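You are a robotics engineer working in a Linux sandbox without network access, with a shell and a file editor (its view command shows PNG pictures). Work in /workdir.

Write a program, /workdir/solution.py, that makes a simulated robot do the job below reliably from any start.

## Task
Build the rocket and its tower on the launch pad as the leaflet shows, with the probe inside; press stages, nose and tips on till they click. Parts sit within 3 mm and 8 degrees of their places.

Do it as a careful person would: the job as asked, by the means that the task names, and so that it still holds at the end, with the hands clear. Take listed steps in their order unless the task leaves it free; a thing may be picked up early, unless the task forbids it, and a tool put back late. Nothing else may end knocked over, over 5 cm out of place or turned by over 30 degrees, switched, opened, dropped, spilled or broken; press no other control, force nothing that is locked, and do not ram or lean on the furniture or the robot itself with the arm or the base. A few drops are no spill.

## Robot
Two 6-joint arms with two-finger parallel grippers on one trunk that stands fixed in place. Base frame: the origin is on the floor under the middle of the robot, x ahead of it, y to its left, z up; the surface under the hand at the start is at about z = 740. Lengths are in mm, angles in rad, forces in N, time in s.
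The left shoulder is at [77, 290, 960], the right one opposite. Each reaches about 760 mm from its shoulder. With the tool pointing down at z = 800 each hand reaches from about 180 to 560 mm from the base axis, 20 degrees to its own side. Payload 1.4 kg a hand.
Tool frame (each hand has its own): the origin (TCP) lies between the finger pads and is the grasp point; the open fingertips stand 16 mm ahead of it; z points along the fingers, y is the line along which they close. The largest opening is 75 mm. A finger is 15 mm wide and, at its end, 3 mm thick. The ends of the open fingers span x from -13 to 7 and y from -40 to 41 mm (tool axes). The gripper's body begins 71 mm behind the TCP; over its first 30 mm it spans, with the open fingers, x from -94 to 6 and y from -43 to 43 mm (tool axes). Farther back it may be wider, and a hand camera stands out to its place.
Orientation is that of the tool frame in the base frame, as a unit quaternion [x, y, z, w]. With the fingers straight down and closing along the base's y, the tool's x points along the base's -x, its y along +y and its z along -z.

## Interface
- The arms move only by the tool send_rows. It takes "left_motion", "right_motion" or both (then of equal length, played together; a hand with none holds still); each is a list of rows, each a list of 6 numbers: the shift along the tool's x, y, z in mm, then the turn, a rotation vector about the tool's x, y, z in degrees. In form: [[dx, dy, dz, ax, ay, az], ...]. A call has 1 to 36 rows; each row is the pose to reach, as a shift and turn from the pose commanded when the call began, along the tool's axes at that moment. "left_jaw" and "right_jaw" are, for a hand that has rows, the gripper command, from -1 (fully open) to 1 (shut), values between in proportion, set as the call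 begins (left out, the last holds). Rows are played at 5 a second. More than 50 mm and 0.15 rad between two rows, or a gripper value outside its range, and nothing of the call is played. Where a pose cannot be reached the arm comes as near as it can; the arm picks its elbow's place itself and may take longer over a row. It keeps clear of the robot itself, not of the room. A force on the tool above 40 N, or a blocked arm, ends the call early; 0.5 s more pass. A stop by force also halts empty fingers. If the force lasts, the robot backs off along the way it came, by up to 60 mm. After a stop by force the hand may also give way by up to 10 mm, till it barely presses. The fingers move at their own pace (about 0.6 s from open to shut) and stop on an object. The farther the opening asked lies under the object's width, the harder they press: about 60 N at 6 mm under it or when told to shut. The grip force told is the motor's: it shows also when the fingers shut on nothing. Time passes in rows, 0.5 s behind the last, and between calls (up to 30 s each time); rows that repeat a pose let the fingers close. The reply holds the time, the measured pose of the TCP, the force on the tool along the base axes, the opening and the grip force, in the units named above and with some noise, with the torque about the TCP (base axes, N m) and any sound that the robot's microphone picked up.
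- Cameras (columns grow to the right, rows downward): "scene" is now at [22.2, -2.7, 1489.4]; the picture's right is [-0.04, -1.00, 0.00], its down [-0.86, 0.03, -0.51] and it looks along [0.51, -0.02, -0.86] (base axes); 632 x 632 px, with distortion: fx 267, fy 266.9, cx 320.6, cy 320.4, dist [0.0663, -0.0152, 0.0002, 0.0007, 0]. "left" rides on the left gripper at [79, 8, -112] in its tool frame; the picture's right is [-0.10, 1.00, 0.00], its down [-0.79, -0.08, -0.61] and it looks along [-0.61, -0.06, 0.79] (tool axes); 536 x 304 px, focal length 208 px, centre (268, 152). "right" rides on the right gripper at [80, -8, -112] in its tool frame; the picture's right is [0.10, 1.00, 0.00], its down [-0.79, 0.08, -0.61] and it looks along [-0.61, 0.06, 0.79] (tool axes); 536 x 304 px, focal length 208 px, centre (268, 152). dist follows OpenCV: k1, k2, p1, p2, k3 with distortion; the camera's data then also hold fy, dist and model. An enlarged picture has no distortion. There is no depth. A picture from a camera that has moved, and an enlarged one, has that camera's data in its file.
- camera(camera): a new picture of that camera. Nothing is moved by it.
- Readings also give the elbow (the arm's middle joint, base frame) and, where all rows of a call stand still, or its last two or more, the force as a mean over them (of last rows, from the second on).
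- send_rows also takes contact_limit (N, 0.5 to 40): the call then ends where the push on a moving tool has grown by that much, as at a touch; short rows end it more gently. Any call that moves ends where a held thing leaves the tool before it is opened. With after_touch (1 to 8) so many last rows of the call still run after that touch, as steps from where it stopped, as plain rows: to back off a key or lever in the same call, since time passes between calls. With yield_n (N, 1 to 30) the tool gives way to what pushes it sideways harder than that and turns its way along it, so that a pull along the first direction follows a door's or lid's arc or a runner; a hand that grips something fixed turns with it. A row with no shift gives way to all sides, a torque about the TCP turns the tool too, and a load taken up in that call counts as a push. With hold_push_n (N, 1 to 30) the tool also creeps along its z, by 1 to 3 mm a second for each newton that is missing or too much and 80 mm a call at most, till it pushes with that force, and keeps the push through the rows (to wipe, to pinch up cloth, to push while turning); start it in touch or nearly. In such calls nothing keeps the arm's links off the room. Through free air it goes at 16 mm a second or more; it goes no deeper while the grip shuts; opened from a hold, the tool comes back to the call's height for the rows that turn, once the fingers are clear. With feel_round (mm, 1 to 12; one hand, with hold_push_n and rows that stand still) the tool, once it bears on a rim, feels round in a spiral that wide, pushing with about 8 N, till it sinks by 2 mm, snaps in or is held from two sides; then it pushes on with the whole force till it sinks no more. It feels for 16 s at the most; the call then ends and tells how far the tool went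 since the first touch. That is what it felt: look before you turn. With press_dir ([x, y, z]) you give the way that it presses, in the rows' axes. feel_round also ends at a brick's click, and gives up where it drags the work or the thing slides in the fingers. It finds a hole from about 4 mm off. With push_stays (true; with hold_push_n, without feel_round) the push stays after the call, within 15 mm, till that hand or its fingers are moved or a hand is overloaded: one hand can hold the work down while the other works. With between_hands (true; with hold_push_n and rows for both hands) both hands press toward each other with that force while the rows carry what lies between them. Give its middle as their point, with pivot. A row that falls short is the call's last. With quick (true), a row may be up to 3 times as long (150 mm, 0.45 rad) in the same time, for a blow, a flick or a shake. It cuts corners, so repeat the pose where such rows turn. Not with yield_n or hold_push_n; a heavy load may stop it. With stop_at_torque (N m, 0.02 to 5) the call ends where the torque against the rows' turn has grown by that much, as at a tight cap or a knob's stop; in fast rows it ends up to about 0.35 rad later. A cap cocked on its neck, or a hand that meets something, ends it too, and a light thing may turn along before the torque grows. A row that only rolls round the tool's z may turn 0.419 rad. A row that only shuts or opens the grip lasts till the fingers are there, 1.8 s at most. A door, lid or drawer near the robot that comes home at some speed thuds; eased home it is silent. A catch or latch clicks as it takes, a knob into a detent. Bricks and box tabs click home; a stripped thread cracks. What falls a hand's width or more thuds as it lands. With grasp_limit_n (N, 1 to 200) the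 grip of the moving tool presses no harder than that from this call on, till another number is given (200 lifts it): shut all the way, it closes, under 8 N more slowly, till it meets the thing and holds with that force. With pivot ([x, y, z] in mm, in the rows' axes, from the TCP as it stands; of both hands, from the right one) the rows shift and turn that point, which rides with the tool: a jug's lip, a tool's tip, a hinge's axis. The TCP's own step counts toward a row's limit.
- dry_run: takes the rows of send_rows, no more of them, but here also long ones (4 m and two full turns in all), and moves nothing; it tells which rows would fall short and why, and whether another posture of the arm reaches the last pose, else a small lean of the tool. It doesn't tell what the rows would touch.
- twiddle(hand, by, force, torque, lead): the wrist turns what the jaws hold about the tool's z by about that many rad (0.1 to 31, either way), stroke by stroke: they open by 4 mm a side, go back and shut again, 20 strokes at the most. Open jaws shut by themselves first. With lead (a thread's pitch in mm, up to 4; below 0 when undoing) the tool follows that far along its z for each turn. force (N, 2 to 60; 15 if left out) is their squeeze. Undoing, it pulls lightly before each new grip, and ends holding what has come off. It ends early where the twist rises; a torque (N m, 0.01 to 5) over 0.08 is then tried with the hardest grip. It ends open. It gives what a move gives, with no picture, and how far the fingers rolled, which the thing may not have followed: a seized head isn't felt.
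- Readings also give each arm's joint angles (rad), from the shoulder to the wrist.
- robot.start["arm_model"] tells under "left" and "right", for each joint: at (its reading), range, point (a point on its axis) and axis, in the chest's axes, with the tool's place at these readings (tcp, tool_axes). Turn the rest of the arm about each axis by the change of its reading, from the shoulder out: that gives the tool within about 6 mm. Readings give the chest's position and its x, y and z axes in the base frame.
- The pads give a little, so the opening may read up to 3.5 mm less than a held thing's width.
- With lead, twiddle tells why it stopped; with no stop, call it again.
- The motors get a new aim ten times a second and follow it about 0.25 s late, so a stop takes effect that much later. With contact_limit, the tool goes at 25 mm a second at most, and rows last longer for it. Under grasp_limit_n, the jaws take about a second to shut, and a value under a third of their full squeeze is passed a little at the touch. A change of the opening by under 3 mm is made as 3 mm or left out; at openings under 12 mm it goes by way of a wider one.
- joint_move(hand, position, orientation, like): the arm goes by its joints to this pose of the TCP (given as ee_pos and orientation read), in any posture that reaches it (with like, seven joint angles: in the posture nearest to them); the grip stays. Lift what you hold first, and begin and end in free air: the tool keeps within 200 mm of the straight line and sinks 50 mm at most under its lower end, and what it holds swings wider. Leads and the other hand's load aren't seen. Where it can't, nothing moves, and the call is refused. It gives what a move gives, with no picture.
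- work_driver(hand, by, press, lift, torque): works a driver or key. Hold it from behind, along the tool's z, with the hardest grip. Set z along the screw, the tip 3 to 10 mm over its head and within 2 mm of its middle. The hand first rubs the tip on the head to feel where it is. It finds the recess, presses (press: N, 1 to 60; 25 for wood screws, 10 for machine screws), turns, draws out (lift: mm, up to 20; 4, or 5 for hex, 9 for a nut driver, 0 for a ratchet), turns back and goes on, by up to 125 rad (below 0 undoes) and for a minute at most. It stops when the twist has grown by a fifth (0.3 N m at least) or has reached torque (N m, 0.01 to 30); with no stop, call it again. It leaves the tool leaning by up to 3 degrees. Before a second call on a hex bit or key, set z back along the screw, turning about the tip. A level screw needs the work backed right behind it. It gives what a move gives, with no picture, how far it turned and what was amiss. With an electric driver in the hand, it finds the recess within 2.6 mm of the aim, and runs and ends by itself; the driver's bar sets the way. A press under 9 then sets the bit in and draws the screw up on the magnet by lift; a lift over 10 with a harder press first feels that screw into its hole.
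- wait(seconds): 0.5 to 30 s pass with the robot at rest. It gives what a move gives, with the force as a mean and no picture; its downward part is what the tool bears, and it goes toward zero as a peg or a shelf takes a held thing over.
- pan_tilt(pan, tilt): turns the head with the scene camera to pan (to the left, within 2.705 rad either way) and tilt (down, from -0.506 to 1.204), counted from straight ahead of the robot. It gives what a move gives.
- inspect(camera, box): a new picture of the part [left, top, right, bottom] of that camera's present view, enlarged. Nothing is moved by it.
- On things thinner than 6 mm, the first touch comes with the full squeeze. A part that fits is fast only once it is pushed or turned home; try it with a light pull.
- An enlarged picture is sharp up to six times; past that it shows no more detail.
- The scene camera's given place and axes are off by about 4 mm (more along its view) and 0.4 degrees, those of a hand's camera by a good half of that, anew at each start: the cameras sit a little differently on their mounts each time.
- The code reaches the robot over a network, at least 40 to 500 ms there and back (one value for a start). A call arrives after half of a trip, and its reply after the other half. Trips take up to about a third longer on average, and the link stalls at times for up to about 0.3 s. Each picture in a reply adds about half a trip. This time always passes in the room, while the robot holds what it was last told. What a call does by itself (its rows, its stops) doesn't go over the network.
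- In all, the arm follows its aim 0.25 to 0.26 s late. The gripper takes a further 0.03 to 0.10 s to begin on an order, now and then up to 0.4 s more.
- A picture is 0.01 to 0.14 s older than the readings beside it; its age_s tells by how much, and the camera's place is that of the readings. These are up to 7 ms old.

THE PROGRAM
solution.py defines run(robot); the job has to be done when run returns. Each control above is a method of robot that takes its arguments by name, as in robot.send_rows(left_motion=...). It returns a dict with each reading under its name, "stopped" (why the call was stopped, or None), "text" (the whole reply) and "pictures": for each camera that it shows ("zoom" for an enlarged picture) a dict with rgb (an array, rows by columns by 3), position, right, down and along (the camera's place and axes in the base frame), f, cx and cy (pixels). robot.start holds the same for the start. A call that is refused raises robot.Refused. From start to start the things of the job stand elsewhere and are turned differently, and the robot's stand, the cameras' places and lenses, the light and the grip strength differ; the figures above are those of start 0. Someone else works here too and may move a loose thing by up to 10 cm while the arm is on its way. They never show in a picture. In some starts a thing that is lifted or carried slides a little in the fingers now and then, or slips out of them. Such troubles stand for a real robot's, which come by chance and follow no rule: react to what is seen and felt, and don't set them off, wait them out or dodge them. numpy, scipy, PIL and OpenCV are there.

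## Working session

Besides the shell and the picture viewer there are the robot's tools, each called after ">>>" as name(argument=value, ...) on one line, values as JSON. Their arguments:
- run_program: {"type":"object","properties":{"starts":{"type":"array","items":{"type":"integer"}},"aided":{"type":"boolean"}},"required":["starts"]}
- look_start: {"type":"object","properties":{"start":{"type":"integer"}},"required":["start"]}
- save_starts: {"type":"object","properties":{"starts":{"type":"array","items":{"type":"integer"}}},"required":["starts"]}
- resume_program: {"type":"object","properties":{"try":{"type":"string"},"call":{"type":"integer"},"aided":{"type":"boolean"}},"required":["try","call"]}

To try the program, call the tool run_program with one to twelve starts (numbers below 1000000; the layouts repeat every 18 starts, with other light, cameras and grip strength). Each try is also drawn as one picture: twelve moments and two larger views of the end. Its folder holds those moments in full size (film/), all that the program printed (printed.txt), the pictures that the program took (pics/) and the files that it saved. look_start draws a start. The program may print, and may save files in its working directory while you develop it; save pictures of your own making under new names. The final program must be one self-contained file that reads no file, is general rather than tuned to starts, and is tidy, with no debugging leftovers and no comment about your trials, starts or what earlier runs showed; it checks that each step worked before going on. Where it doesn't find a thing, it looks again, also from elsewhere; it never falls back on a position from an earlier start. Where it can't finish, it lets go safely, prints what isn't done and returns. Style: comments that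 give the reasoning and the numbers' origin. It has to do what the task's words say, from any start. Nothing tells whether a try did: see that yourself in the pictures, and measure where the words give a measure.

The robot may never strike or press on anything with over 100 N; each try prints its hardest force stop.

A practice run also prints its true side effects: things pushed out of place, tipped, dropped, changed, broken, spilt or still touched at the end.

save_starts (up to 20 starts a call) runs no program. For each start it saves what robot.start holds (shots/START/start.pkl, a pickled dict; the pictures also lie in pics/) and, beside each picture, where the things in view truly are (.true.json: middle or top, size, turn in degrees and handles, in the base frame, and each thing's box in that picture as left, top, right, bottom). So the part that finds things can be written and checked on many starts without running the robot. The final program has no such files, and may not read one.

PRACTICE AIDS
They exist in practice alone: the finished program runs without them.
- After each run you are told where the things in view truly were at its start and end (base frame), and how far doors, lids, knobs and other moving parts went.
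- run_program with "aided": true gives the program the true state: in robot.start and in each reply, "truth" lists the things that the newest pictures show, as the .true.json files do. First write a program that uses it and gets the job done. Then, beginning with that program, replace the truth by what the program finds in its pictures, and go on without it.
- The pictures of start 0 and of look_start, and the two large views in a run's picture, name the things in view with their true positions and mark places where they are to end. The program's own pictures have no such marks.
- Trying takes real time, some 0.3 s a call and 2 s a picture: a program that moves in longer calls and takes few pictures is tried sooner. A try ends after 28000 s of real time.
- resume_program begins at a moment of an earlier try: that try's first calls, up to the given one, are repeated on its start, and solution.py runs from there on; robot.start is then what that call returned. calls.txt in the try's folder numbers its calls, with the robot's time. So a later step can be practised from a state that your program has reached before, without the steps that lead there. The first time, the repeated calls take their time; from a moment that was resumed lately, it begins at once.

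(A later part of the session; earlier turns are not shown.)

```bash
cd /workdir && ls && wc -l src/*.py hooks.py body.py && cat mk2.sh && cat body.py && cat hooks.py && ls runs | tail -5
```

```text
__pycache__
bak
body.py
boxfit.py
bundle.py
dev.py
dims.py
ed.py
exp1.py
exp2.py
exp3.py
exp4.py
exp5.py
exp6.py
hooks.py
kin.py
kin_test.py
lib.py
m.py
mk.sh
mk2.sh
mont.py
pics
plot.py
pv.py
replay.py
resume.sh
runs
sc.py
shots
solution.py
src
start0
t1.py
t10.py
t11.py
t2.py
t20.py
t21.py
t22.py
t23.py
t24.py
t25.py
t26.py
t27.py
t28.py
t29.py
t3.py
t30.py
t31.py
t32.py
t33.py
t34.py
t35.py
t36.py
t37.py
t38.py
t39.py
t4.py
t40.py
t41.py
t5.py
t6.py
t7.py
t8.py
t9.py
tiles
tj.py
tmp
tools.py
tr.py
truth.py
turnfit.py
v.sh
    77 src/p0_head.py
   162 src/p1_shapes.py
   119 src/p2_kinematics.py
   162 src/p3_edges.py
   193 src/p4_parts.py
   178 src/p5_belief.py
   303 src/p6_arm.py
   210 src/p7_plan.py
   211 src/p8_find.py
   272 src/p8b_scene.py
   497 src/p9_job.py
    71 hooks.py
     7 body.py
  2462 total
#!/bin/bash
cd /workdir; cat src/p*.py hooks.py $1 > solution.py; python3 -m py_compile solution.py
def run(robot):
    job=Job(Spy(robot))
    try:
        job.prepare();job.build();job.finish()
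    except Exception:
        DEV.log(traceback.format_exc());raise
    DEV.log('end',DEV.clock())
import pickle,time,os,traceback
from PIL import Image
class Dev:
    n=0;t0=time.time();f=None;save=True;plans=0;last=None
    def log(s,*a):
        if s.f is None: s.f=open('log.txt','w');np.set_printoptions(precision=2,suppress=True,linewidth=190)
        print(*[round(float(x),2) if isinstance(x,(float,np.floating)) else x for x in a],file=s.f,flush=True)
    def clock(s): return round(time.time()-s.t0)
    def reply(s,arm,r):
        if arm.name+'_contact_force' in r: s.last=r
        for l in r['text'].split('\n'):
            if l.startswith(('heard','stopped')): s.log('    !!',l)
    def checkpoint(s,job):
        os.makedirs('ck',exist_ok=True);G=globals();names={id(v):k for k,v in G.items() if isinstance(v,(type,Kind))}
        class P(pickle.Pickler):
            def persistent_id(p,o):
                if o is job.robot: return 'ROBOT'
                if isinstance(o,Picture): o.blurred={};o.rgb=o.rgb[:1,:1]
                return names.get(id(o)) if isinstance(o,Kind) or (isinstance(o,type) and o.__module__==Kind.__module__) else None
        with open('ck/%d.pkl'%s.calls,'wb') as f: P(f).dump(job)
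    def restore(s,path,robot):
        G=globals()
        class U(pickle.Unpickler):
            def persistent_load(u,k): return robot if k=='ROBOT' else G[k]
        if robot is not None: robot.n=s.calls=int(os.path.basename(path)[:-4])
        return U(open(path,'rb')).load()
    def force(s,arm): return s.last[arm.name+'_contact_force']
    def plan(s,plan,tiles):
        s.plans+=1
        if s.plans==1: pickle.dump([dict(rgb=t.rgb.astype('u1'),f=t.f,cx=t.centre[0]+.5,cy=t.centre[1]+.5,position=t.given[:3,3],right=t.given[:3,0],down=t.given[:3,1],along=t.given[:3,2]) for t in tiles],open('tiles.pkl','wb'))
    def observed(s,job,pic,camera,bodies):
        s.n+=1
        s.log('      pic',s.n,' '.join('%s:%d/%.2f/%.1f'%(b.kind.name[:4]+b.kind.name[-1],*b.last) for b in bodies if getattr(b,'last',(0,))[0]))
        truth=getattr(job.robot,'truth',None)
        if truth:
            for b in bodies[-1:]:
                if getattr(b,'last',(0,))[0] and len(bodies)<25:
                    c=apply(b.world(),b.kind.shape.centre)
                    t=min(truth,key=lambda t:np.linalg.norm(c-t['centre']))
                    if np.linalg.norm(c-t['centre'])<15: s.log('      pic err',b.kind.name,c-t['centre'],'tilt',np.degrees(np.arccos(min(b.world()[2,2],1))),t['tilt'])
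        if not s.save: return
        arm=camera.parent
        if arm and not np.abs(pic.turn-np.eye(4)).any():
            pickle.dump(dict(n=s.n,pic=s.pics,cam=camera.world()@pic.turn,tool=arm.world(),opening=arm.opening,bodies=[(b.kind.name,b.world(),b.built,b is arm.held,getattr(b,'last',None) if b in bodies else None) for b in job.bodies()]),s.sf);s.sf.flush()
        th=job.things(camera.parent);E=Edges(pic,camera.world()@pic.turn,th,range(len(th)))
        im=pic.rgb.clip(0,255).astype('u1').copy()
        if len(E.pixel):
            off,st=E.match(2.5)
            for p,o,t in zip(E.pixel,off,st): cv2.circle(im,tuple(np.round(p*4).astype(int).tolist()),2,(0,255,0) if t>.2 and abs(o)<1.3 else (255,0,255),-1,cv2.LINE_AA,2)
        cv2.putText(im,str(s.n),(4,16),0,.5,(0,255,255))
        os.makedirs('ov',exist_ok=True);Image.fromarray(im).save('ov/%03d.jpg'%s.n,quality=88)
DEV=Dev()
class Spy:
    """Wraps the robot; keeps a trace of all calls and logs unusual reply lines."""
    STD=('clock','left_','right_','chest','head pan','left joints allow','right joints allow','heard','stopped','stops so far')
    def __init__(s,robot):
        s._r=robot;s.start=robot.start;s.Refused=robot.Refused;s.n=0;s.f=open('trace.pkl','wb');DEV.sf=open('scenes2.pkl','wb');DEV.pics=-1;s.truth=None
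    def __getattr__(s,name):
        fn=getattr(s._r,name)
        def call(**k):
            r=fn(**k);s.n+=1
            if 'truth' in r: s.truth=r['truth']
            odd=[l for l in r['text'].split('\n') if l.strip() and not l.startswith(s.STD)]
            if name in('camera','inspect'): DEV.pics+=1
            else:
                for l in odd: DEV.log('    ##',s.n,name,l[:260])
            pickle.dump((s.n,name,k,{a:b for a,b in r.items() if a!='pictures'},DEV.extra),s.f);s.f.flush();DEV.extra=None
            DEV.calls=s.n
            return r
        return call
DEV.extra=None;DEV.calls=0
026_start5
026_start7
027_start5
028_start2
028_start5
```

```bash
cd /workdir && sed -n 1,250p src/p9_job.py
```

```text
# ---------------------------------------------------------------------------
# Fitting a part into its seat
# ---------------------------------------------------------------------------

IN_HAND = spread((0.7, 1.5, 0.7), 1.0)          # just after the grip, along the tool's axes
IN_SEAT = spread((0.5, 0.5, 1.0), (0.25, 0.25, 0.4))    # the seats have about 0.3 mm of play
HOME = 1.5      # mm over its place up to which a part counts as seated: half of what the task allows


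class Fitting:
    """Brings the part in a hand to `place` in the frame of `host`, or to `short` mm over it."""

    def __init__(self, scene, arm, host, place, short):
        self.scene, self.arm, self.host, self.place, self.short = scene, arm, host, place, short
        self.body, self.kind = arm.held, arm.held.kind
        self.foot = np.array([3.0 if self.kind is FIN else 0, 0, 0])    # the middle of what enters the seat
        self.clicks, self.hold = arm.clicks, arm.held.T

    def seat(self):
        return self.host.world() @ self.place

    def tool_at(self, height):
        return self.seat() @ shift(0, 0, height) @ inverse(self.body.T)

    def offset(self):
        return apply(inverse(self.seat()) @ self.body.world(), self.foot) - self.foot

    def level(self):
        return self.offset()[2]

    def entered(self):
        """Within 7 mm sideways a part that misses its seat stands on it. A tip grips its stud from
        2 mm down, and gets no farther till it is pressed."""
        return (self.level() < (self.kind.depth - 1 if self.kind.clicks else 0.7 * self.kind.depth)
                and np.linalg.norm(self.offset()[:2]) < 7)

    def look(self):
        """Measures the part and the seat in one picture: what is wrong with the arm then drops out."""
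        scene, arm = self.scene, self.arm
        scene.check_hold(arm)
        below = apply(self.seat(), self.kind.shape.corners - [0, 0, 25])
        picture = scene.picture(arm, np.vstack([scene.outline(self.body), below[below[:, 2] > TABLE_Z]]))
        built = [body for body in scene.bodies() if body.built]
        scene.orient(picture, arm, built, spread(0.1, 0.4))
        self.body.loosen(0.1 * IN_HAND, inverse(self.body.T) @ shift(*PINCH))
        return self.body in scene.observe(picture, arm.camera, built + [self.body])

    def check_grip(self):
        """With the part slid in the fingers, the hand may not fit in beside the seat any more."""
        if np.linalg.norm(twist_of(shift(*-PINCH) @ self.body.T @ inverse(self.hold) @ shift(*PINCH)) / spread(5, 3)) > 1:
            raise Mishap(f'the {self.kind.name} has slid in the fingers')

    def note(self, what):  # dev
        DEV.log('   ', what, self.offset(), twist_of(inverse(self.seat()) @ self.body.world())[:3] / DEG, 'F', DEV.force(self.arm))  # dev

    def approach(self):
        for body in self.host.line()[:-1]:
            body.loosen(0.4 * IN_SEAT)
        self.host.doubts = 0
        self.scene.travel(self.arm, self.arm.joints_above(self.tool_at(self.kind.depth + 4), 18))
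        self.scene.look_round(self.arm)
        if not self.look():
            self.arm.sound = False
            raise Setback(f'the {self.kind.name} does not show in the hand')
        if self.host.doubts > 1:
            raise Mishap(f'the {self.host.kind.name} is not as it was left')
        self.check_grip()

    def align(self, aside):
        """Hovers 5 mm over the seat, such that the shoulder alone can lower the part onto it, `aside` of its
        middle: one joint moves far more truly than six. Gives the shoulder's turn for that."""
        arm, depth = self.arm, self.kind.depth
        arm.line_to(shift(*aside) @ self.tool_at(depth + 6), 8.0)
        looked = False
        for k in range(18):
            miss, J = arm.miss(shift(*aside) @ self.tool_at(depth), apply(self.body.T, self.foot))
            gap, drop = -miss[5], J[:, 1] / -J[5, 1]
            # The chamfers take in about 1 mm; what the joints cannot do at once is asked for less and less.
            allowed = spread((1.0, 1.0, 30 if self.kind.round else 1.2), 0.45) * (1 + 0.08 * k)
            weigh = (np.eye(6) + np.outer(drop, np.eye(6)[5])) / allowed[:, None]
            weigh[5, 5] = 1 / 4
            DEV.log('    hover', ((miss - gap * drop) / spread(1, 1))[:5], gap, looked)  # dev
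            if gap < 1.5:
                arm.follow([arm.q + np.eye(6)[1] * (5 - gap) / J[5, 1]], 4.0)
                looked = False
            elif k > 0 and not arm.nudge(miss - 5 * drop, J, weigh):
                looked = False
            elif looked and k > 0:
                break
            else:
                self.look()
                looked = True
        self.check_grip()
        if np.linalg.norm((miss - gap * drop)[3:]) > 4:
            raise Setback(f'the {self.kind.name} does not come over its seat')
        return (max(gap, 0) + 3) / -J[5, 1]

    def push(self, q, force, jab=False):
        return self.arm.push(q, -force * self.seat()[:3, 2], apply(self.body.T, self.foot), jab)

    def joints_toward(self, height):
        """The joints for another level, with the part left where the seat has guided it sideways."""
        change = self.arm.joints_for(self.tool_at(height)) - self.arm.joints_for(self.tool_at(self.level()))
        return self.arm.q + np.nan_to_num(change)

    def slide(self, forces):
        """Pushes the part down 6 mm at a time, with the next force whenever it has stuck."""
        forces = list(forces)
        while forces and (level := self.level()) > self.short + 0.7:
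            self.push(self.joints_toward(max(level - 6, self.short - 1)), forces[0])
            self.note('slide %d' % forces[0])  # dev
            if level - self.level() < 1.5:
                forces.pop(0)
        self.push(self.arm.q, 1.5)
        self.arm.loosen(0.15 * DEG)
        self.look()
        self.note('slid')  # dev

    def enter(self):
        """The camera judges distance least well, so later tries begin a little farther or nearer."""
        away = unit((self.seat() - self.arm.camera.world())[:3, 3] * [1, 1, 0])
        for aside in (0, 1.0, -1.0):
            turn = self.align(aside * away)
            self.arm.follow([self.arm.q + np.eye(6)[1] * turn], 4.0, free=False)
            self.note('landed')  # dev
            self.slide((4, 6, 8, 11))
            if self.kind.clicks and aside < 0 and not self.entered():
                self.slide((16, 22))
            if self.entered() or self.arm.clicks > self.clicks:
                return
            self.body.loosen(0.5 * IN_HAND, inverse(self.body.T) @ shift(*PINCH))
        self.arm.line_to(self.tool_at(self.kind.depth + 15))
        self.arm.sound = False
        raise Setback(f'the {self.kind.name} does not go in')

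    def press(self, regripped):
        """Ever harder till the click. A stretched arm counts as blocked once it has pushed with about 28 N
        for 0.4 s: what is needed beyond that is given in short jabs. A hand that lies nearly level is
        blocked by half as much: it only sets the part on, to be taken again from above."""
        arm, q, blocked = self.arm, self.joints_toward(-1), False
        most = 28 / strain(arm.q[None], apply(inverse(arm.base), self.seat()[:3, 3]))[0] ** 0.25
        for force in (12, 16, 20, 24, 28, 33, 38, 43) if regripped or most > 18 else (0.75 * most,):
            if blocked and arm.clicks == self.clicks:
                self.push(q, min(18, 0.75 * most))
            if arm.clicks == self.clicks:
                blocked |= not self.push(q, force, jab=blocked)
                self.note('press %d' % force)  # dev
        self.push(arm.q, 1.5)
        arm.loosen(0.2 * DEG)

    def run(self):
        scene, arm, body = self.scene, self.arm, self.body
        try:
            if not (regripped := self.entered()):
                self.approach()
                self.enter()
            if self.kind.clicks:
                self.press(regripped)
            elif self.level() > self.short + HOME:
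                self.slide((8, 12, 16))
        finally:
            body.clicked |= arm.clicks > self.clicks
        # What is let go short of its place may slide on.
        level = 0 if body.clicked else max(self.level(), 0)
        self.push(arm.q, 0)
        body.put(self.host, self.place @ shift(0, 0, level / 3), spread((1, 1, 2), (0.6, 0.6, 1.5 + level / 2)))
        scene.release(arm)
        self.note('left')  # dev


# ---------------------------------------------------------------------------
# The job
# ---------------------------------------------------------------------------

Route = collections.namedtuple('Route', 'cost body arm grip width sound target turn short')


class Job(Scene):
    MOVES_A_STEP = 24       # picks, put-downs and setbacks after which a step is given up

    def __init__(self, robot):
        super().__init__(robot)
        self.placed = [None] * len(STEPS)
        self.pad.built = True
        self.troubles, self.attempt = [], None
        self.moves = collections.Counter()

    # -- the leaflet --

    def open_steps(self):
        return [step for step, body in enumerate(self.placed) if not (body and body.built)]

    def host(self, step):
        return self.pad if STEPS[step][1] is None else self.placed[STEPS[step][1]]

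    def goal(self, step):
        host = self.host(step)
        return (host.world() if host else self.goal(STEPS[step][1])) @ STEPS[step][2]

    def loose(self):
        return [body for body in self.bodies() if not body.built and body.kind is not RACK]

    def room_at(self, step, body):
        """The room when a step has come: earlier parts are in the rocket then, and gone from the table."""
        earlier = [k for k in self.open_steps() if k < step]
        gone = {STEPS[k][0] for k in earlier} - {STEPS[step][0]}
        return np.vstack([b.kind.room(b.world()) for b in self.bodies() if b is not body and (b.built or b.kind not in gone)]
                         + [STEPS[k][0].room(self.goal(k)) for k in earlier] + [self.clutter])

    # -- choosing --

    def route(self, body, step, detours=True):
        """The next leg on the cheapest way of a body to its seat in a step."""
        kind, room, later = body.kind, self.room(body), self.room_at(step, body)
        held = isinstance(body.parent, Arm)
        router = Router(self.arms, kind, self.troubles, body if held else None)
        start = router.hand(body.parent) if held else router.station(body.world(), room)
        target = end = router.seat(self.goal(step), later)
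        now = step == self.open_steps()[0]
        cost = best_move(start, end)[0] if now else np.inf
        if detours and cost > 2 * MOVE_COST and np.isfinite(start.cost.min()):
            lying = [rest for rest in kind.rests[1:] if abs(rest[2, 2] - body.world()[2, 2]) < 0.09][:2]
            stations = router.between(self.spots, np.vstack([room, later]), lying)
            if kind is TOWER_ARM and now:
                # On the tower but turned wrongly, it can be taken flatter than from the table.
                stations += [router.seat(end.T @ Q, room) for Q in QUARTERS[1:]]
            around, first = best_detour(start, end, stations)
            if around < cost:
                cost, target = around, first
        i, g = best_move(start, target)[1]
        grip = router.grips[g] if held else kind.alike[start.turn[i, g]] @ router.grips[g]
        return Route(cost, body, self.arms[i], grip, router.widths[g], router.sound[g], target,
                     kind.alike[target.turn[i, g]], target.short[i, g])

    def last_step_for(self, body):
        return [step for step in self.open_steps() if STEPS[step][0] is body.kind][-1]

    def graspable(self, body, room):
        return np.isfinite(Router(self.arms, body.kind).station(body.world(), room).cost.min())

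    def make_way(self, body):
        """A route that takes off a neighbour which keeps the hand from a body; None if there is none."""
        if self.graspable(body, self.room(body)):
            return None
        for other in sorted(self.loose(), key=lambda b: np.linalg.norm((b.world() - body.world())[:2, 3]))[1:7]:
            if other.kind is not body.kind and self.graspable(body, self.room(body, other)):
                route = self.route(other, self.last_step_for(other))
                if np.isfinite(route.cost):
                    return route
```

```bash
cd /workdir && sed -n 251,497p src/p9_job.py
```

```text
    def choose(self, step):
        """First comes any part that the growing rocket would put out of reach, then the part of this step."""
        for body in self.loose():
            if body.kind not in (FIN, STEPS[step][0]):
                later = self.last_step_for(body)
                if not self.graspable(body, self.room_at(later, body)):
                    route = self.route(body, later)
                    if route := route if np.isfinite(route.cost) else self.make_way(body):
                        return route
        options = [body for body in self.loose() if body.kind is STEPS[step][0]]
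        # One that is in this seat already is finished first.
        options = [body for body in options if self.in_seat(body, step)] or options
        routes = [self.route(body, step, detours=False) for body in options]
        if min((route.cost for route in routes), default=0) > 2 * MOVE_COST:
            routes = [self.route(body, step) for body in options]
        routes = [route for route in routes if np.isfinite(route.cost)] or filter(None, map(self.make_way, options))
        return min(routes, key=lambda route: route.cost, default=None)

    def in_seat(self, body, step, level=None):
        """Is it in this step's seat, and not over `level` mm short of home (or else: at all entered)?"""
        off = inverse(self.goal(step)) @ body.kind.nearest(body.world(), self.goal(step))
        return (np.linalg.norm(off[:2, 3]) < 3 and off[2, 3] < (level or body.kind.depth - 1)
                and np.linalg.norm(twist_of(off)[:3]) < 8 * DEG)

    def accept(self, step):
        """Ticks a step off if its part has been seen at home, having clicked where it should. One that
        will go no farther in try after try may be nearly the task's 3 mm short."""
        level = min(HOME + 0.15 * self.moves[step], 2.8)
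        for body in self.loose():
            if (body.kind is STEPS[step][0] and body.parent is self.host(step) and not body.doubts
                    and body.clicked >= body.kind.clicks and self.in_seat(body, step, level)):
                body.relabel(inverse(body.T) @ body.kind.nearest(body.T, STEPS[step][2]))
                body.settle(STEPS[step][2], IN_SEAT * (1, 1, 10 if body.kind.round else 1, 1, 1, 1))
                body.built, self.placed[step] = True, body
                return True
        return False

    # -- handling --

    def opening(self, tool, width, body):
        """As wide round a part as the neighbours allow, up to 13 mm a side."""
        room = self.room(body)
        gap = next((gap for gap in (13, 10, 7.5, 6) if np.isfinite(hand_cost(tool[None], width + 2 * gap + 2, room)[0])),
                   FINGER_GAP - 0.5)
        return min(width + 2 * gap, FULL_OPENING)

    def over(self, tool, body):
        """How far the tool has to rise for the fingertips to be over a body."""
        return self.outline(body)[:, 2].max() - apply(tool, PINCH)[2] + 10

    def check_hold(self, arm):
        """Shut on nothing, the fingers read about 0; the thinnest part, a fin, reads 3 mm. After
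        a slip they may have caught the part's top where it landed."""
        body = arm.held
        if body and (arm.slipped or arm.opening < 1.5):
            self.lose(arm)
            raise Mishap(f'the {body.kind.name} is not in the hand')
        if body and abs(arm.opening - arm.width) > 2.5:
            arm.sound = False

    def lose(self, arm):
        body, arm.held, arm.slipped = arm.held, None, False
        self.rest(body, body.world(), ON_TABLE)
        body.lost = True
        arm.grip(arm.width + 2 * FINGER_GAP)

    def pick(self, route, lift):
        arm, body, G = route.arm, route.body, route.grip
        tool = body.world() @ G
        self.travel(arm, arm.joints_above(tool, self.over(tool, body) + 15),
                    **arm.jaw(self.opening(tool, route.width, body)))
        if body not in self.look_round(arm) and not self.look_at(arm, body):
            body.doubts = 2
            raise Mishap(f'the {body.kind.name} is not where it was')
        if np.linalg.norm(twist_of(inverse(tool) @ body.world() @ G) / spread(8, 20)) > 1:
            return      # so far from where it was thought to be, it may need another grip
        arm.line_to(shift(0, 0, 1.5) @ body.world() @ G)
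        if not self.look_at(arm, body):
            body.doubts = 2
            raise Setback(f'the {body.kind.name} is not between the fingers')
        axes = (body.world() @ G)[:3, :3].T
        weigh = np.zeros((7, 6))
        weigh[:3, :3], weigh[3:6, 3:], weigh[6, 5] = axes / (np.c_[2, 3, 2].T * DEG), axes / np.c_[3, 1.5, 3].T, 1 / 1.5
        for k in range(6):
            miss, J = arm.miss(body.world() @ G, PINCH)
            if arm.nudge(miss, J, weigh / (1 + 0.1 * k)):
                break
        arm.grip(0)
        DEV.log('  gripped', arm.opening, 'after', k, miss / spread(1, 1))  # dev
        if body.parent:
            self.unsettle(body.parent, 0.3 * ON_TABLE if body.kind is FIN else IN_SEAT)
        # The pads centre the part and square it up; its place and turn in their plane stay as they were.
        pinch = shift(*PINCH)
        off = twist_of(inverse(arm.world() @ pinch) @ body.world() @ G @ pinch) * [0, 1, 0, 1, 0, 1]
        body.put(arm, pinch @ small_pose(off) @ inverse(G @ pinch), IN_HAND, G @ pinch)
        if not route.sound:
            body.loosen(spread((2, 2, 15 * (not body.kind.round)), 2), shift(*apply(G, PINCH)))
        arm.held, arm.sound, arm.width = body, route.sound, route.width - 1     # the pads give by 1 mm
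        self.check_hold(arm)
        if lift:
            body.clicked = False
            arm.line_to(shift(0, 0, 25) @ arm.world(), 10.0)
            self.check_hold(arm)
            before = body.T  # dev
            arm.sound &= self.look_at(arm, body)
            DEV.log('  lifted', arm.sound, twist_of(inverse(before @ G @ pinch) @ body.T @ G @ pinch) / spread(1, 1), arm.opening)  # dev

    def release(self, arm):
        """Opens the hand, lifts it off the part and checks that the part has stayed."""
        body, arm.held = arm.held, None
        arm.grip(self.opening(arm.world(), arm.opening + 1, body))
        arm.line_to(shift(0, 0, self.over(arm.world(), body) + 12) @ arm.world(), 10.0)
        if not self.look_at(arm, body) and not self.look_for(body):
            body.doubts = 2
            raise Setback(f'the {body.kind.name} is not where it was let go')

    def put_down(self, arm, T):
        body = arm.held
        self.travel(arm, arm.joints_above(T @ inverse(body.T), 30))
        self.check_hold(arm)
        self.look_round(arm)
        self.look_at(arm, body)
        arm.line_to(shift(0, 0, 7) @ T @ inverse(body.T), 10.0)
        # The joints' springs turn the 4 mm too many into a push of a newton or two.
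        arm.line_to(shift(0, 0, -4) @ T @ inverse(body.T), 4.0, free=False)
        now = body.world()
        DEV.log('  put down', twist_of(inverse(T) @ now) / spread(1, 1), DEV.force(arm))  # dev
        arm.push(arm.q, np.zeros(3), PINCH)
        self.rest(body, shift(*(now - T)[:2, 3], 0) @ T, ON_TABLE)
        self.release(arm)

    def lay_down(self, arm):
        """For a hold that is good for nothing: lowers it on a free spot till the hand sinks no more."""
        body, room = arm.held, self.room(arm.held)
        spots = self.spots[np.argsort(np.linalg.norm(self.spots - arm.world()[:3, 3], axis=1)
                                      - 5 * np.minimum(distances(self.spots, room), 130))]
        for spot in spots:
            T = on_table(*spot[:2], np.arctan2(*(spot - arm.base[:3, 3])[1::-1])) @ rot(1, -20 * DEG) @ TOOL_DOWN
            if all(np.isfinite(posture_cost(arm.joints_for(shift(0, 0, up) @ T))) for up in (20, 120)):
                self.travel(arm, arm.joints_above(T, 120))
                break
        for _ in range(25):
            height = arm.world()[2, 3]
            arm.line_to(shift(0, 0, -8) @ arm.world(), 4.0, free=False)
            if arm.world()[2, 3] > min(height - 3, height * (height > TABLE_Z + 30)):
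                break
        self.lose(arm)
        raise Mishap(f'the {body.kind.name} has been laid down unseen')

    def advance(self, step):
        """One move toward a step: a pick, a put-down or the fitting."""
        for body in self.bodies():
            if body.parent is None and body is not self.pad:
                self.unsettle(body, 0.12 * ON_TABLE)
        holder = next((arm for arm in self.arms if arm.held), None)
        if holder:
            self.check_hold(holder)
            body = holder.held
            route = self.route(body, step if body.kind is STEPS[step][0] else self.last_step_for(body))
        else:
            route = self.choose(step)
        if holder and (np.isinf(route.cost) or body.doubts > 3):
            self.lay_down(holder)
        if route is None or np.isinf(route.cost):
            raise Setback(f'no way is found to fit the {STEPS[step][0].name}')
        arm, body = route.arm, route.body
        self.attempt = arm, (route.target.T @ route.turn if holder else body.world()) @ route.grip
        tool = self.attempt[1]  # dev
        DEV.log('== step', step, 'deliver' if holder else 'pick', body.kind.name, arm.name, 'cost', route.cost, 'lean', round(np.degrees(np.arctan2(-tool[2, 0], -tool[2, 2]))), 'at', tool[:3, 3].round(), 'seat' if route.target.seat else 'table', 'short', route.short, 't', DEV.clock(), 'call', DEV.calls)  # dev
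        if not holder:
            self.pick(route, lift=not (route.target.seat and self.in_seat(body, step)))
        elif route.target.seat:
            body.relabel(inverse(route.turn))
            Fitting(self, arm, self.host(step), inverse(self.host(step).world()) @ route.target.T, route.short).run()
        else:
            self.put_down(arm, route.target.T @ route.turn)

    def recheck(self, body):
        """Looks again at a part that should be in a seat. If it is not home there, its step is open again."""
        body.loosen(JOLTED)
        body.built = False
        body.doubts = 0 if self.look_for(body) else 2
        if body in self.placed:
            self.accept(self.placed.index(body))

    def seek_in_seat(self, step, within):
        """A part that was last seen `within` so many mm of the step's seat may have dropped into it."""
        kind, _, place = STEPS[step]
        for body in self.unsure():
            if body.kind is kind and np.linalg.norm((body.world() - self.goal(step))[:2, 3]) < within:
                body.put(self.host(step), place @ shift(0, 0, kind.depth / 3), spread(0, (0, 0, kind.depth / 3)))
                body.lost = False
                self.recheck(body)
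                body.lost = body.doubts > 0
                return

    def recover(self, step):
        """Lifts the hands, and finds what is lost or in doubt: from the hand, from the head, from all round."""
        away = [arm for arm in self.arms if np.abs(arm.q - arm.park).max() > 0.1]
        for arm in away:
            self.check_hold(arm)
            arm.line_to(shift(0, 0, np.clip(TABLE_Z + 280 - arm.world()[2, 3], 0, 50)) @ arm.world(), 10.0)
            self.check_hold(arm)
        self.seek_in_seat(step, 15)
        for arm in away:
            self.glance(arm)
        if self.unsure():
            self.survey()
            self.search()
        host = self.host(step)
        if host.doubts > 1 and host is not self.pad:
            self.recheck(host)
        self.seek_in_seat(step, np.inf)

    def prepare(self):
        self.survey()
        if self.pad.lost:
            self.search()
        for arm in self.arms:
            self.calibrate(arm)

    def build(self):
        shaken = bool(self.unsure())
        while (steps := self.open_steps()) and self.moves[step := steps[0]] < self.MOVES_A_STEP:
            try:
                self.attempt = None
                if shaken:
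                    shaken = False
                    self.recover(step)
                elif not self.accept(step):
                    DEV.checkpoint(self)  # dev
                    self.moves[step] += 1
                    self.advance(step)
            except Setback as setback:
                DEV.log('!! SETBACK', setback)  # dev
                print('Setback:', setback)
                if self.attempt and not isinstance(setback, Mishap):
                    self.troubles.append(self.attempt)
                self.moves[step] += self.attempt is None
                shaken = True

    def finish(self):
        for arm in self.arms:
            self.park(arm)
        undone = [STEPS[step][0].name for step in self.open_steps()]
        print('Not done: ' + ', '.join(undone) if undone else 'The rocket and its tower are built.')
```

```bash
cd /workdir && cat src/p8b_scene.py
```

```text
# ---------------------------------------------------------------------------
# The scene: all bodies, the cameras that measure them, and the arms' ways between them
# ---------------------------------------------------------------------------

SHAPE_ERROR = spread(0.15, 0.1)             # how well the shapes above match the real parts
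UNPLACED = spread((0, 0, 20), (30, 30, 0))  # all that is known is that it rests on the table
SLID = spread((2, 8, 2), (4, 0.5, 4))       # how a part may slide between the pads, along the tool's axes
JOLTED = spread(2.0, (1.0, 1.0, 3.0))       # and how it may have moved in its seat
LEANING = spread(7, 4)
IN_RACK = spread((1.0, 0.3, 1.0), (1.5, 0.4, 0.2))


class Scene:
    def __init__(self, robot):
        self.robot, self.belief, self.rng = robot, Belief(), np.random.default_rng(0)
        self.arms = [Arm(robot, self.belief, name) for name in ('left', 'right')]
        self.head = None
        self.pad, rack = Body(self.belief, PAD), Body(self.belief, RACK)
        self.stock = ([self.pad, rack] + [Body(self.belief, FIN, rack, slot, IN_RACK) for slot in RACK_SLOTS]
                      + [Body(self.belief, kind) for kind, _, _ in STEPS if kind is not FIN])
        self.clutter, self.spots = np.zeros((0, 7)), None

    def bodies(self):
        """Those whose places are known."""
        return [body for body in self.stock if not any(b.lost for b in body.line())]

    def room(self, *without):
        return np.vstack([b.kind.room(b.world()) for b in self.bodies() if b not in without] + [self.clutter])

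    def outline(self, body):
        return apply(body.world(), body.kind.shape.corners)

    # -- measuring --

    def things(self, arm):
        return [(b.kind.shape, b.world()) for b in self.bodies()] + (arm.own_shapes(arm.world()) if arm else [])

    def fit(self, body, picture, camera, looser=0):
        """Fits one body in a picture from the frame `camera`. Also gives what that measures in the filter."""
        pivot = body.world()
        A = adjoint(inverse(pivot)) @ (body.jacobian() - camera.jacobian())
        return Fit(picture, camera.world() @ picture.turn, self.things(camera.parent), [self.bodies().index(body)],
                   pivot, A @ self.belief.P @ A.T + looser, self.rng), A

    def measure(self, body, picture, camera, wary=False):
        """True if the body's edges are met about where they are expected. It also tries whether
        a held one has slid in the fingers and, if `wary`, whether any other has shifted a little."""
        fit, A = self.fit(body, picture, camera)
        held = isinstance(body.parent, Arm)
        if (wary or held) and fit.count and fit.share < 0.85:
            if held:
                sigma, axes = SLID, inverse(body.T) @ shift(*PINCH)
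            elif body.parent:
                sigma, axes = JOLTED, np.eye(4)
            else:
                sigma = 2 * ON_TABLE if body.world()[2, 2] > 0.999 else np.maximum(2 * ON_TABLE, spread(6, 2))
                axes = inverse(body.world()) @ self.middle(body)
            B = adjoint(axes) * sigma
            wider, _ = self.fit(body, picture, camera, B @ B.T)
            if wider.share > max(fit.share + 0.15, 0.58):
                DEV.log('    slid', body.kind.name, fit.share, wider.share, wider.twist / spread(1, 1))  # dev
                body.loosen(sigma, axes)
                fit = wider
        body.last = (fit.count, fit.share, fit.surprise if fit.count else 0)  # dev
        if fit.share > 0.45 and fit.surprise < 5:
            self.belief.update(A, *fit.measurement(SHAPE_ERROR))
            body.doubts = 0
            return True
        body.doubts += fit.count > 30 and fit.share < 0.3
        return False

    def orient(self, picture, arm, bodies, floor):
        """Fits some bodies as a whole: that tells the camera's error more surely than any one of them.
        `floor` allows for the errors of their own poses. True if enough of them was met."""
        camera = arm.camera.world()
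        A = adjoint(inverse(camera)) @ (self.pad.jacobian() - arm.camera.jacobian())
        fit = Fit(picture, camera, self.things(arm), [self.bodies().index(body) for body in bodies], camera,
                  A @ self.belief.P @ A.T, self.rng)
        DEV.log('      pic orient', fit.count, fit.share, fit.twist / spread(1, 1))  # dev
        if fit.share > 0.3:
            self.belief.update(A, *fit.measurement(floor))
        return fit.share > 0.3

    def observe(self, picture, camera, bodies=None, focus=None):
        """Measures some bodies or all, one in the hand last. Gives those that were met."""
        bodies = sorted(bodies or self.bodies(), key=lambda body: isinstance(body.parent, Arm))
        seen = [body for body in bodies if self.measure(body, picture, camera, body is focus)]
        DEV.observed(self, picture, camera, bodies)  # dev
        return seen

    def picture(self, arm, points):
        """A picture from the hand, enlarged on some points by up to four times."""
        view = arm.view
        pixels = np.clip(view.pixels(apply(inverse(arm.camera.world()), points)), 0, view.size)
        middle = (pixels.min(0) + pixels.max(0)) / 2
        half = view.size * np.clip(((np.ptp(pixels, axis=0) + 24) / view.size).max(), 0.25, 1) / 2
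        middle = np.clip(middle, half, view.size - half)
        return arm.picture([int(round(v)) for v in (*(middle - half), *(middle + half))])

    def look_round(self, arm):
        picture = arm.picture()
        self.orient(picture, arm, [body for body in self.bodies() if body is not arm.held], spread(0.2, 1.0))
        return self.observe(picture, arm.camera)

    def look_at(self, arm, body):
        """True if an enlarged picture from the hand shows the body."""
        return body in self.observe(self.picture(arm, self.outline(body)), arm.camera, body.line()[::-1], body)

    def viewpoints(self, body):
        """Free poses of the hands over a body, as (arm, joints), those that show most of its edges first."""
        centre, room, found = self.middle(body)[:3, 3], self.room(), []
        index = self.bodies().index(body)
        for arm, heading, lean, ahead, up in itertools.product(self.arms, (-50, -15, 15, 50), (0, 20, 40),
                                                               (-40, 20, 70), (70, 140)):
            toward = np.arctan2(*(centre - arm.base[:3, 3])[1::-1]) + heading * DEG
            T = shift(*centre) @ rot(2, toward) @ shift(ahead, 0, up) @ rot(1, -lean * DEG) @ TOOL_DOWN
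            q = arm.joints_for(T)
            if (np.isfinite(posture_cost(q)) and frame_air(arm, q[None]) > 10
                    and clearances(*hand_balls(T[None], FULL_OPENING), room).min() > 20):
                edges = Edges(arm.view, T @ arm.camera.T, self.things(None) + arm.own_shapes(T), [index], 0)
                found.append((arm.view.inside(edges.pixel, 15).sum() / (100 + up), arm, q))
        return [(arm, q) for merit, arm, q in sorted(found, key=lambda option: -option[0]) if merit > 0.08]

    def look_for(self, body):
        """True if a body shows from one of the three best viewpoints that are well apart."""
        views = self.viewpoints(body)
        for _ in range(3):
            if views:
                arm, q = views[0]
                self.travel(arm, q)
                self.look_round(arm)
                if self.look_at(arm, body):
                    return True
                views = [view for view in views if view[0] is not arm or np.abs(view[1] - q).max() > 0.5]
        return False

    def calibrate(self, arm):
        """The hand's camera is degrees off at first: three views of the table show by how much."""
        pad = self.pad.world()[:3, 3]
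        toward = np.arctan2(*(pad - arm.base[:3, 3])[1::-1])
        for heading, lean in ((0, 25), (35, 15), (-35, 30)):
            T = (shift(min(pad[0], 510), pad[1], TABLE_Z + 215) @ rot(2, toward + heading * DEG) @ shift(-120, 0, 0)
                 @ rot(1, -lean * DEG) @ TOOL_DOWN)
            q = arm.joints_for(T)
            if np.isfinite(q).all():
                self.travel(arm, np.clip(q, Q_MIN, Q_MAX))
                picture = arm.picture()
                if self.orient(picture, arm, self.bodies(), spread(0.3, 2.0)):
                    self.observe(picture, arm.camera)

    # -- finding --

    def as_kind(self, body):
        """A body with all that stands on it."""
        things = [(b.kind.shape, inverse(body.world()) @ b.world()) for b in self.stock if body in b.line()]
        return body.kind if len(things) == 1 else Assembly(things)

    def relocate(self, plan, camera, wanted):
        """Seeks some bodies anywhere in a plan. Those that it does not show stay as they were."""
        survey = Survey(plan, self.rng, None if self.pad in wanted else self.pad.world())
        wanted = [body for body in wanted if not any(b in wanted for b in body.line()[1:])]
        for body in self.bodies():
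            if not any(b in wanted for b in body.line()):
                survey.strike_out(body.kind.shape, body.world())
        kinds = [self.as_kind(body) for body in wanted]
        found = survey.find(kinds)
        placed = []
        while found:
            # Like bodies go to the nearest of the places found.
            _, i, j = min((np.linalg.norm((body.world() - T)[:3, 3]), i, j) for i, body in enumerate(wanted)
                          for j, (kind, T) in enumerate(found) if kinds[i] is kind and body not in placed)
            body, T = wanted[i], found.pop(j)[1]
            DEV.log('  found', body.kind.name, T[:3, 3], round(T[2, 2], 2), 'was', body.world()[:3, 3] if not body.lost else '-')  # dev
            # One that touches another may lean on it.
            leans = self.spots is not None and not body.kind in (PAD, RACK) and distances(
                apply(T, body.kind.shape.corners), self.room(body)).min() < 2
            self.rest(body, T, LEANING if leans else 0.6 * ON_TABLE)
            body.lost, body.built, body.doubts = False, body is self.pad, 0
            placed.append(body)
        for body in placed:
            # It was found relative to the camera, and so shares the camera's error.
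            self.unsettle(body, UNPLACED)
            A = adjoint(inverse(self.middle(body)))[2:5] @ (body.jacobian() - camera.jacobian())
            self.belief.update(A, np.diag((0.4 * ON_TABLE[2:5]) ** -2), np.zeros(3))
            self.measure(body, plan, camera)
        return survey

    def rest(self, body, T, sigma):
        """Puts a body on the table. One that lies may do so at a somewhat other slope than its kind's,
        and the tail may have rolled any of its slots up."""
        if T[2, 2] < 0.99:
            sigma = np.maximum(sigma, spread((4, 4, 0), (0, 0, 0.7)))
        body.put(None, T, spread((0, 0, 20 * (body.kind is TAIL and T[2, 2] < 0.99)), 0))
        self.unsettle(body, sigma)

    def unsettle(self, body, sigma):
        """Allows that a body has moved; `sigma` holds along the base's axes, about the body's middle."""
        body.loosen(sigma, inverse(body.world()) @ self.middle(body))

    def middle(self, body):
        return shift(*apply(body.world(), body.kind.shape.centre))

    def unsure(self):
        return [body for body in self.stock
                if body.lost or (body.doubts > 1 and not body.built and not isinstance(body.parent, Arm))]

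    def survey(self):
        """Takes the whole table in from the head, with the arms out of the way."""
        for arm in self.arms:
            self.park(arm)
        if self.head is None:
            self.robot.pan_tilt(pan=0.0, tilt=0.95)
            self.view = Picture(self.robot.camera(camera='scene')['pictures']['scene'])
            self.head = Frame(self.belief, None, self.view.given, spread(0.4, 4.0))
        view, side = self.view, 0.5 * self.view.f
        corners = view.pixels(apply(inverse(view.given), [(x, y, TABLE_Z) for x in PLAN_X for y in PLAN_Y]))
        low, high = np.clip(corners.min(0), 0, view.size), np.clip(corners.max(0), 0, view.size) - side
        lefts, tops = (np.linspace(a, b, int((b - a) / (0.95 * side)) + 2) for a, b in zip(low, high))
        tiles = [Picture(self.robot.inspect(camera='scene', box=[int(v) for v in (u, v, u + side, v + side)])
                         ['pictures']['zoom']) for v in tops for u in lefts]
        plan = table_plan(tiles, self.head.world())
        DEV.plan(plan, tiles)  # dev
        loose = [body for body in self.bodies() if not body.built and not isinstance(body.parent, Arm)]
        for body in loose:
            if not self.measure(body, plan, self.head):
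                body.doubts = 2
        survey = self.relocate(plan, self.head, self.unsure())
        if self.spots is None:
            self.clutter, self.spots = survey.clutter(), survey.spots()
        DEV.observed(self, plan, self.head, self.bodies())  # dev

    def glance(self, arm):
        """Seeks what is in doubt in one picture from the hand."""
        picture = arm.picture()
        self.observe(picture, arm.camera)
        if self.unsure():
            self.relocate(table_plan([picture], arm.camera.world()), arm.camera, self.unsure())

    def search(self):
        """The head does not see behind the rocket or close under itself: the hands look there."""
        for x, y, lean in ((270, 130, -20), (400, 130, 15), (400, 350, 10), (480, 150, 35)):
            for arm in self.arms:
                if any(body.lost for body in self.stock):
                    T = shift(x, y * arm.side, TABLE_Z + 230) @ rot(2, -20 * DEG * arm.side) @ rot(1, -lean * DEG)
                    self.travel(arm, arm.joints_above(shift(0, 0, -60) @ T @ TOOL_DOWN, 60))
                    self.glance(arm)

    # -- moving --

    def load(self, arm):
        """Balls in the tool frame that cover what the hand holds."""
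        if arm.held is None:
            return np.zeros((0, 4))
        corners = arm.held.kind.shape.corners
        corners = corners[::len(corners) // 60 + 1]
        return np.c_[apply(arm.held.T, corners), np.full(len(corners), 2.0)]

    def park(self, arm):
        if np.abs(arm.q - arm.park).max() > 0.1:
            arm.follow(*travel_path(arm, arm.park, self.room(arm.held), self.load(arm)))

    def travel(self, arm, q, **options):
        for other in self.arms:
            if other is not arm:
                self.park(other)
        arm.follow(*travel_path(arm, q, self.room(arm.held), self.load(arm)), **options)
        if arm.calls > 15:
            arm.resync()
        if arm.q[2] < -50 * DEG:
            arm.take_readings(self.robot.wait(seconds=3))     # a stretched arm is slow to come to rest
```

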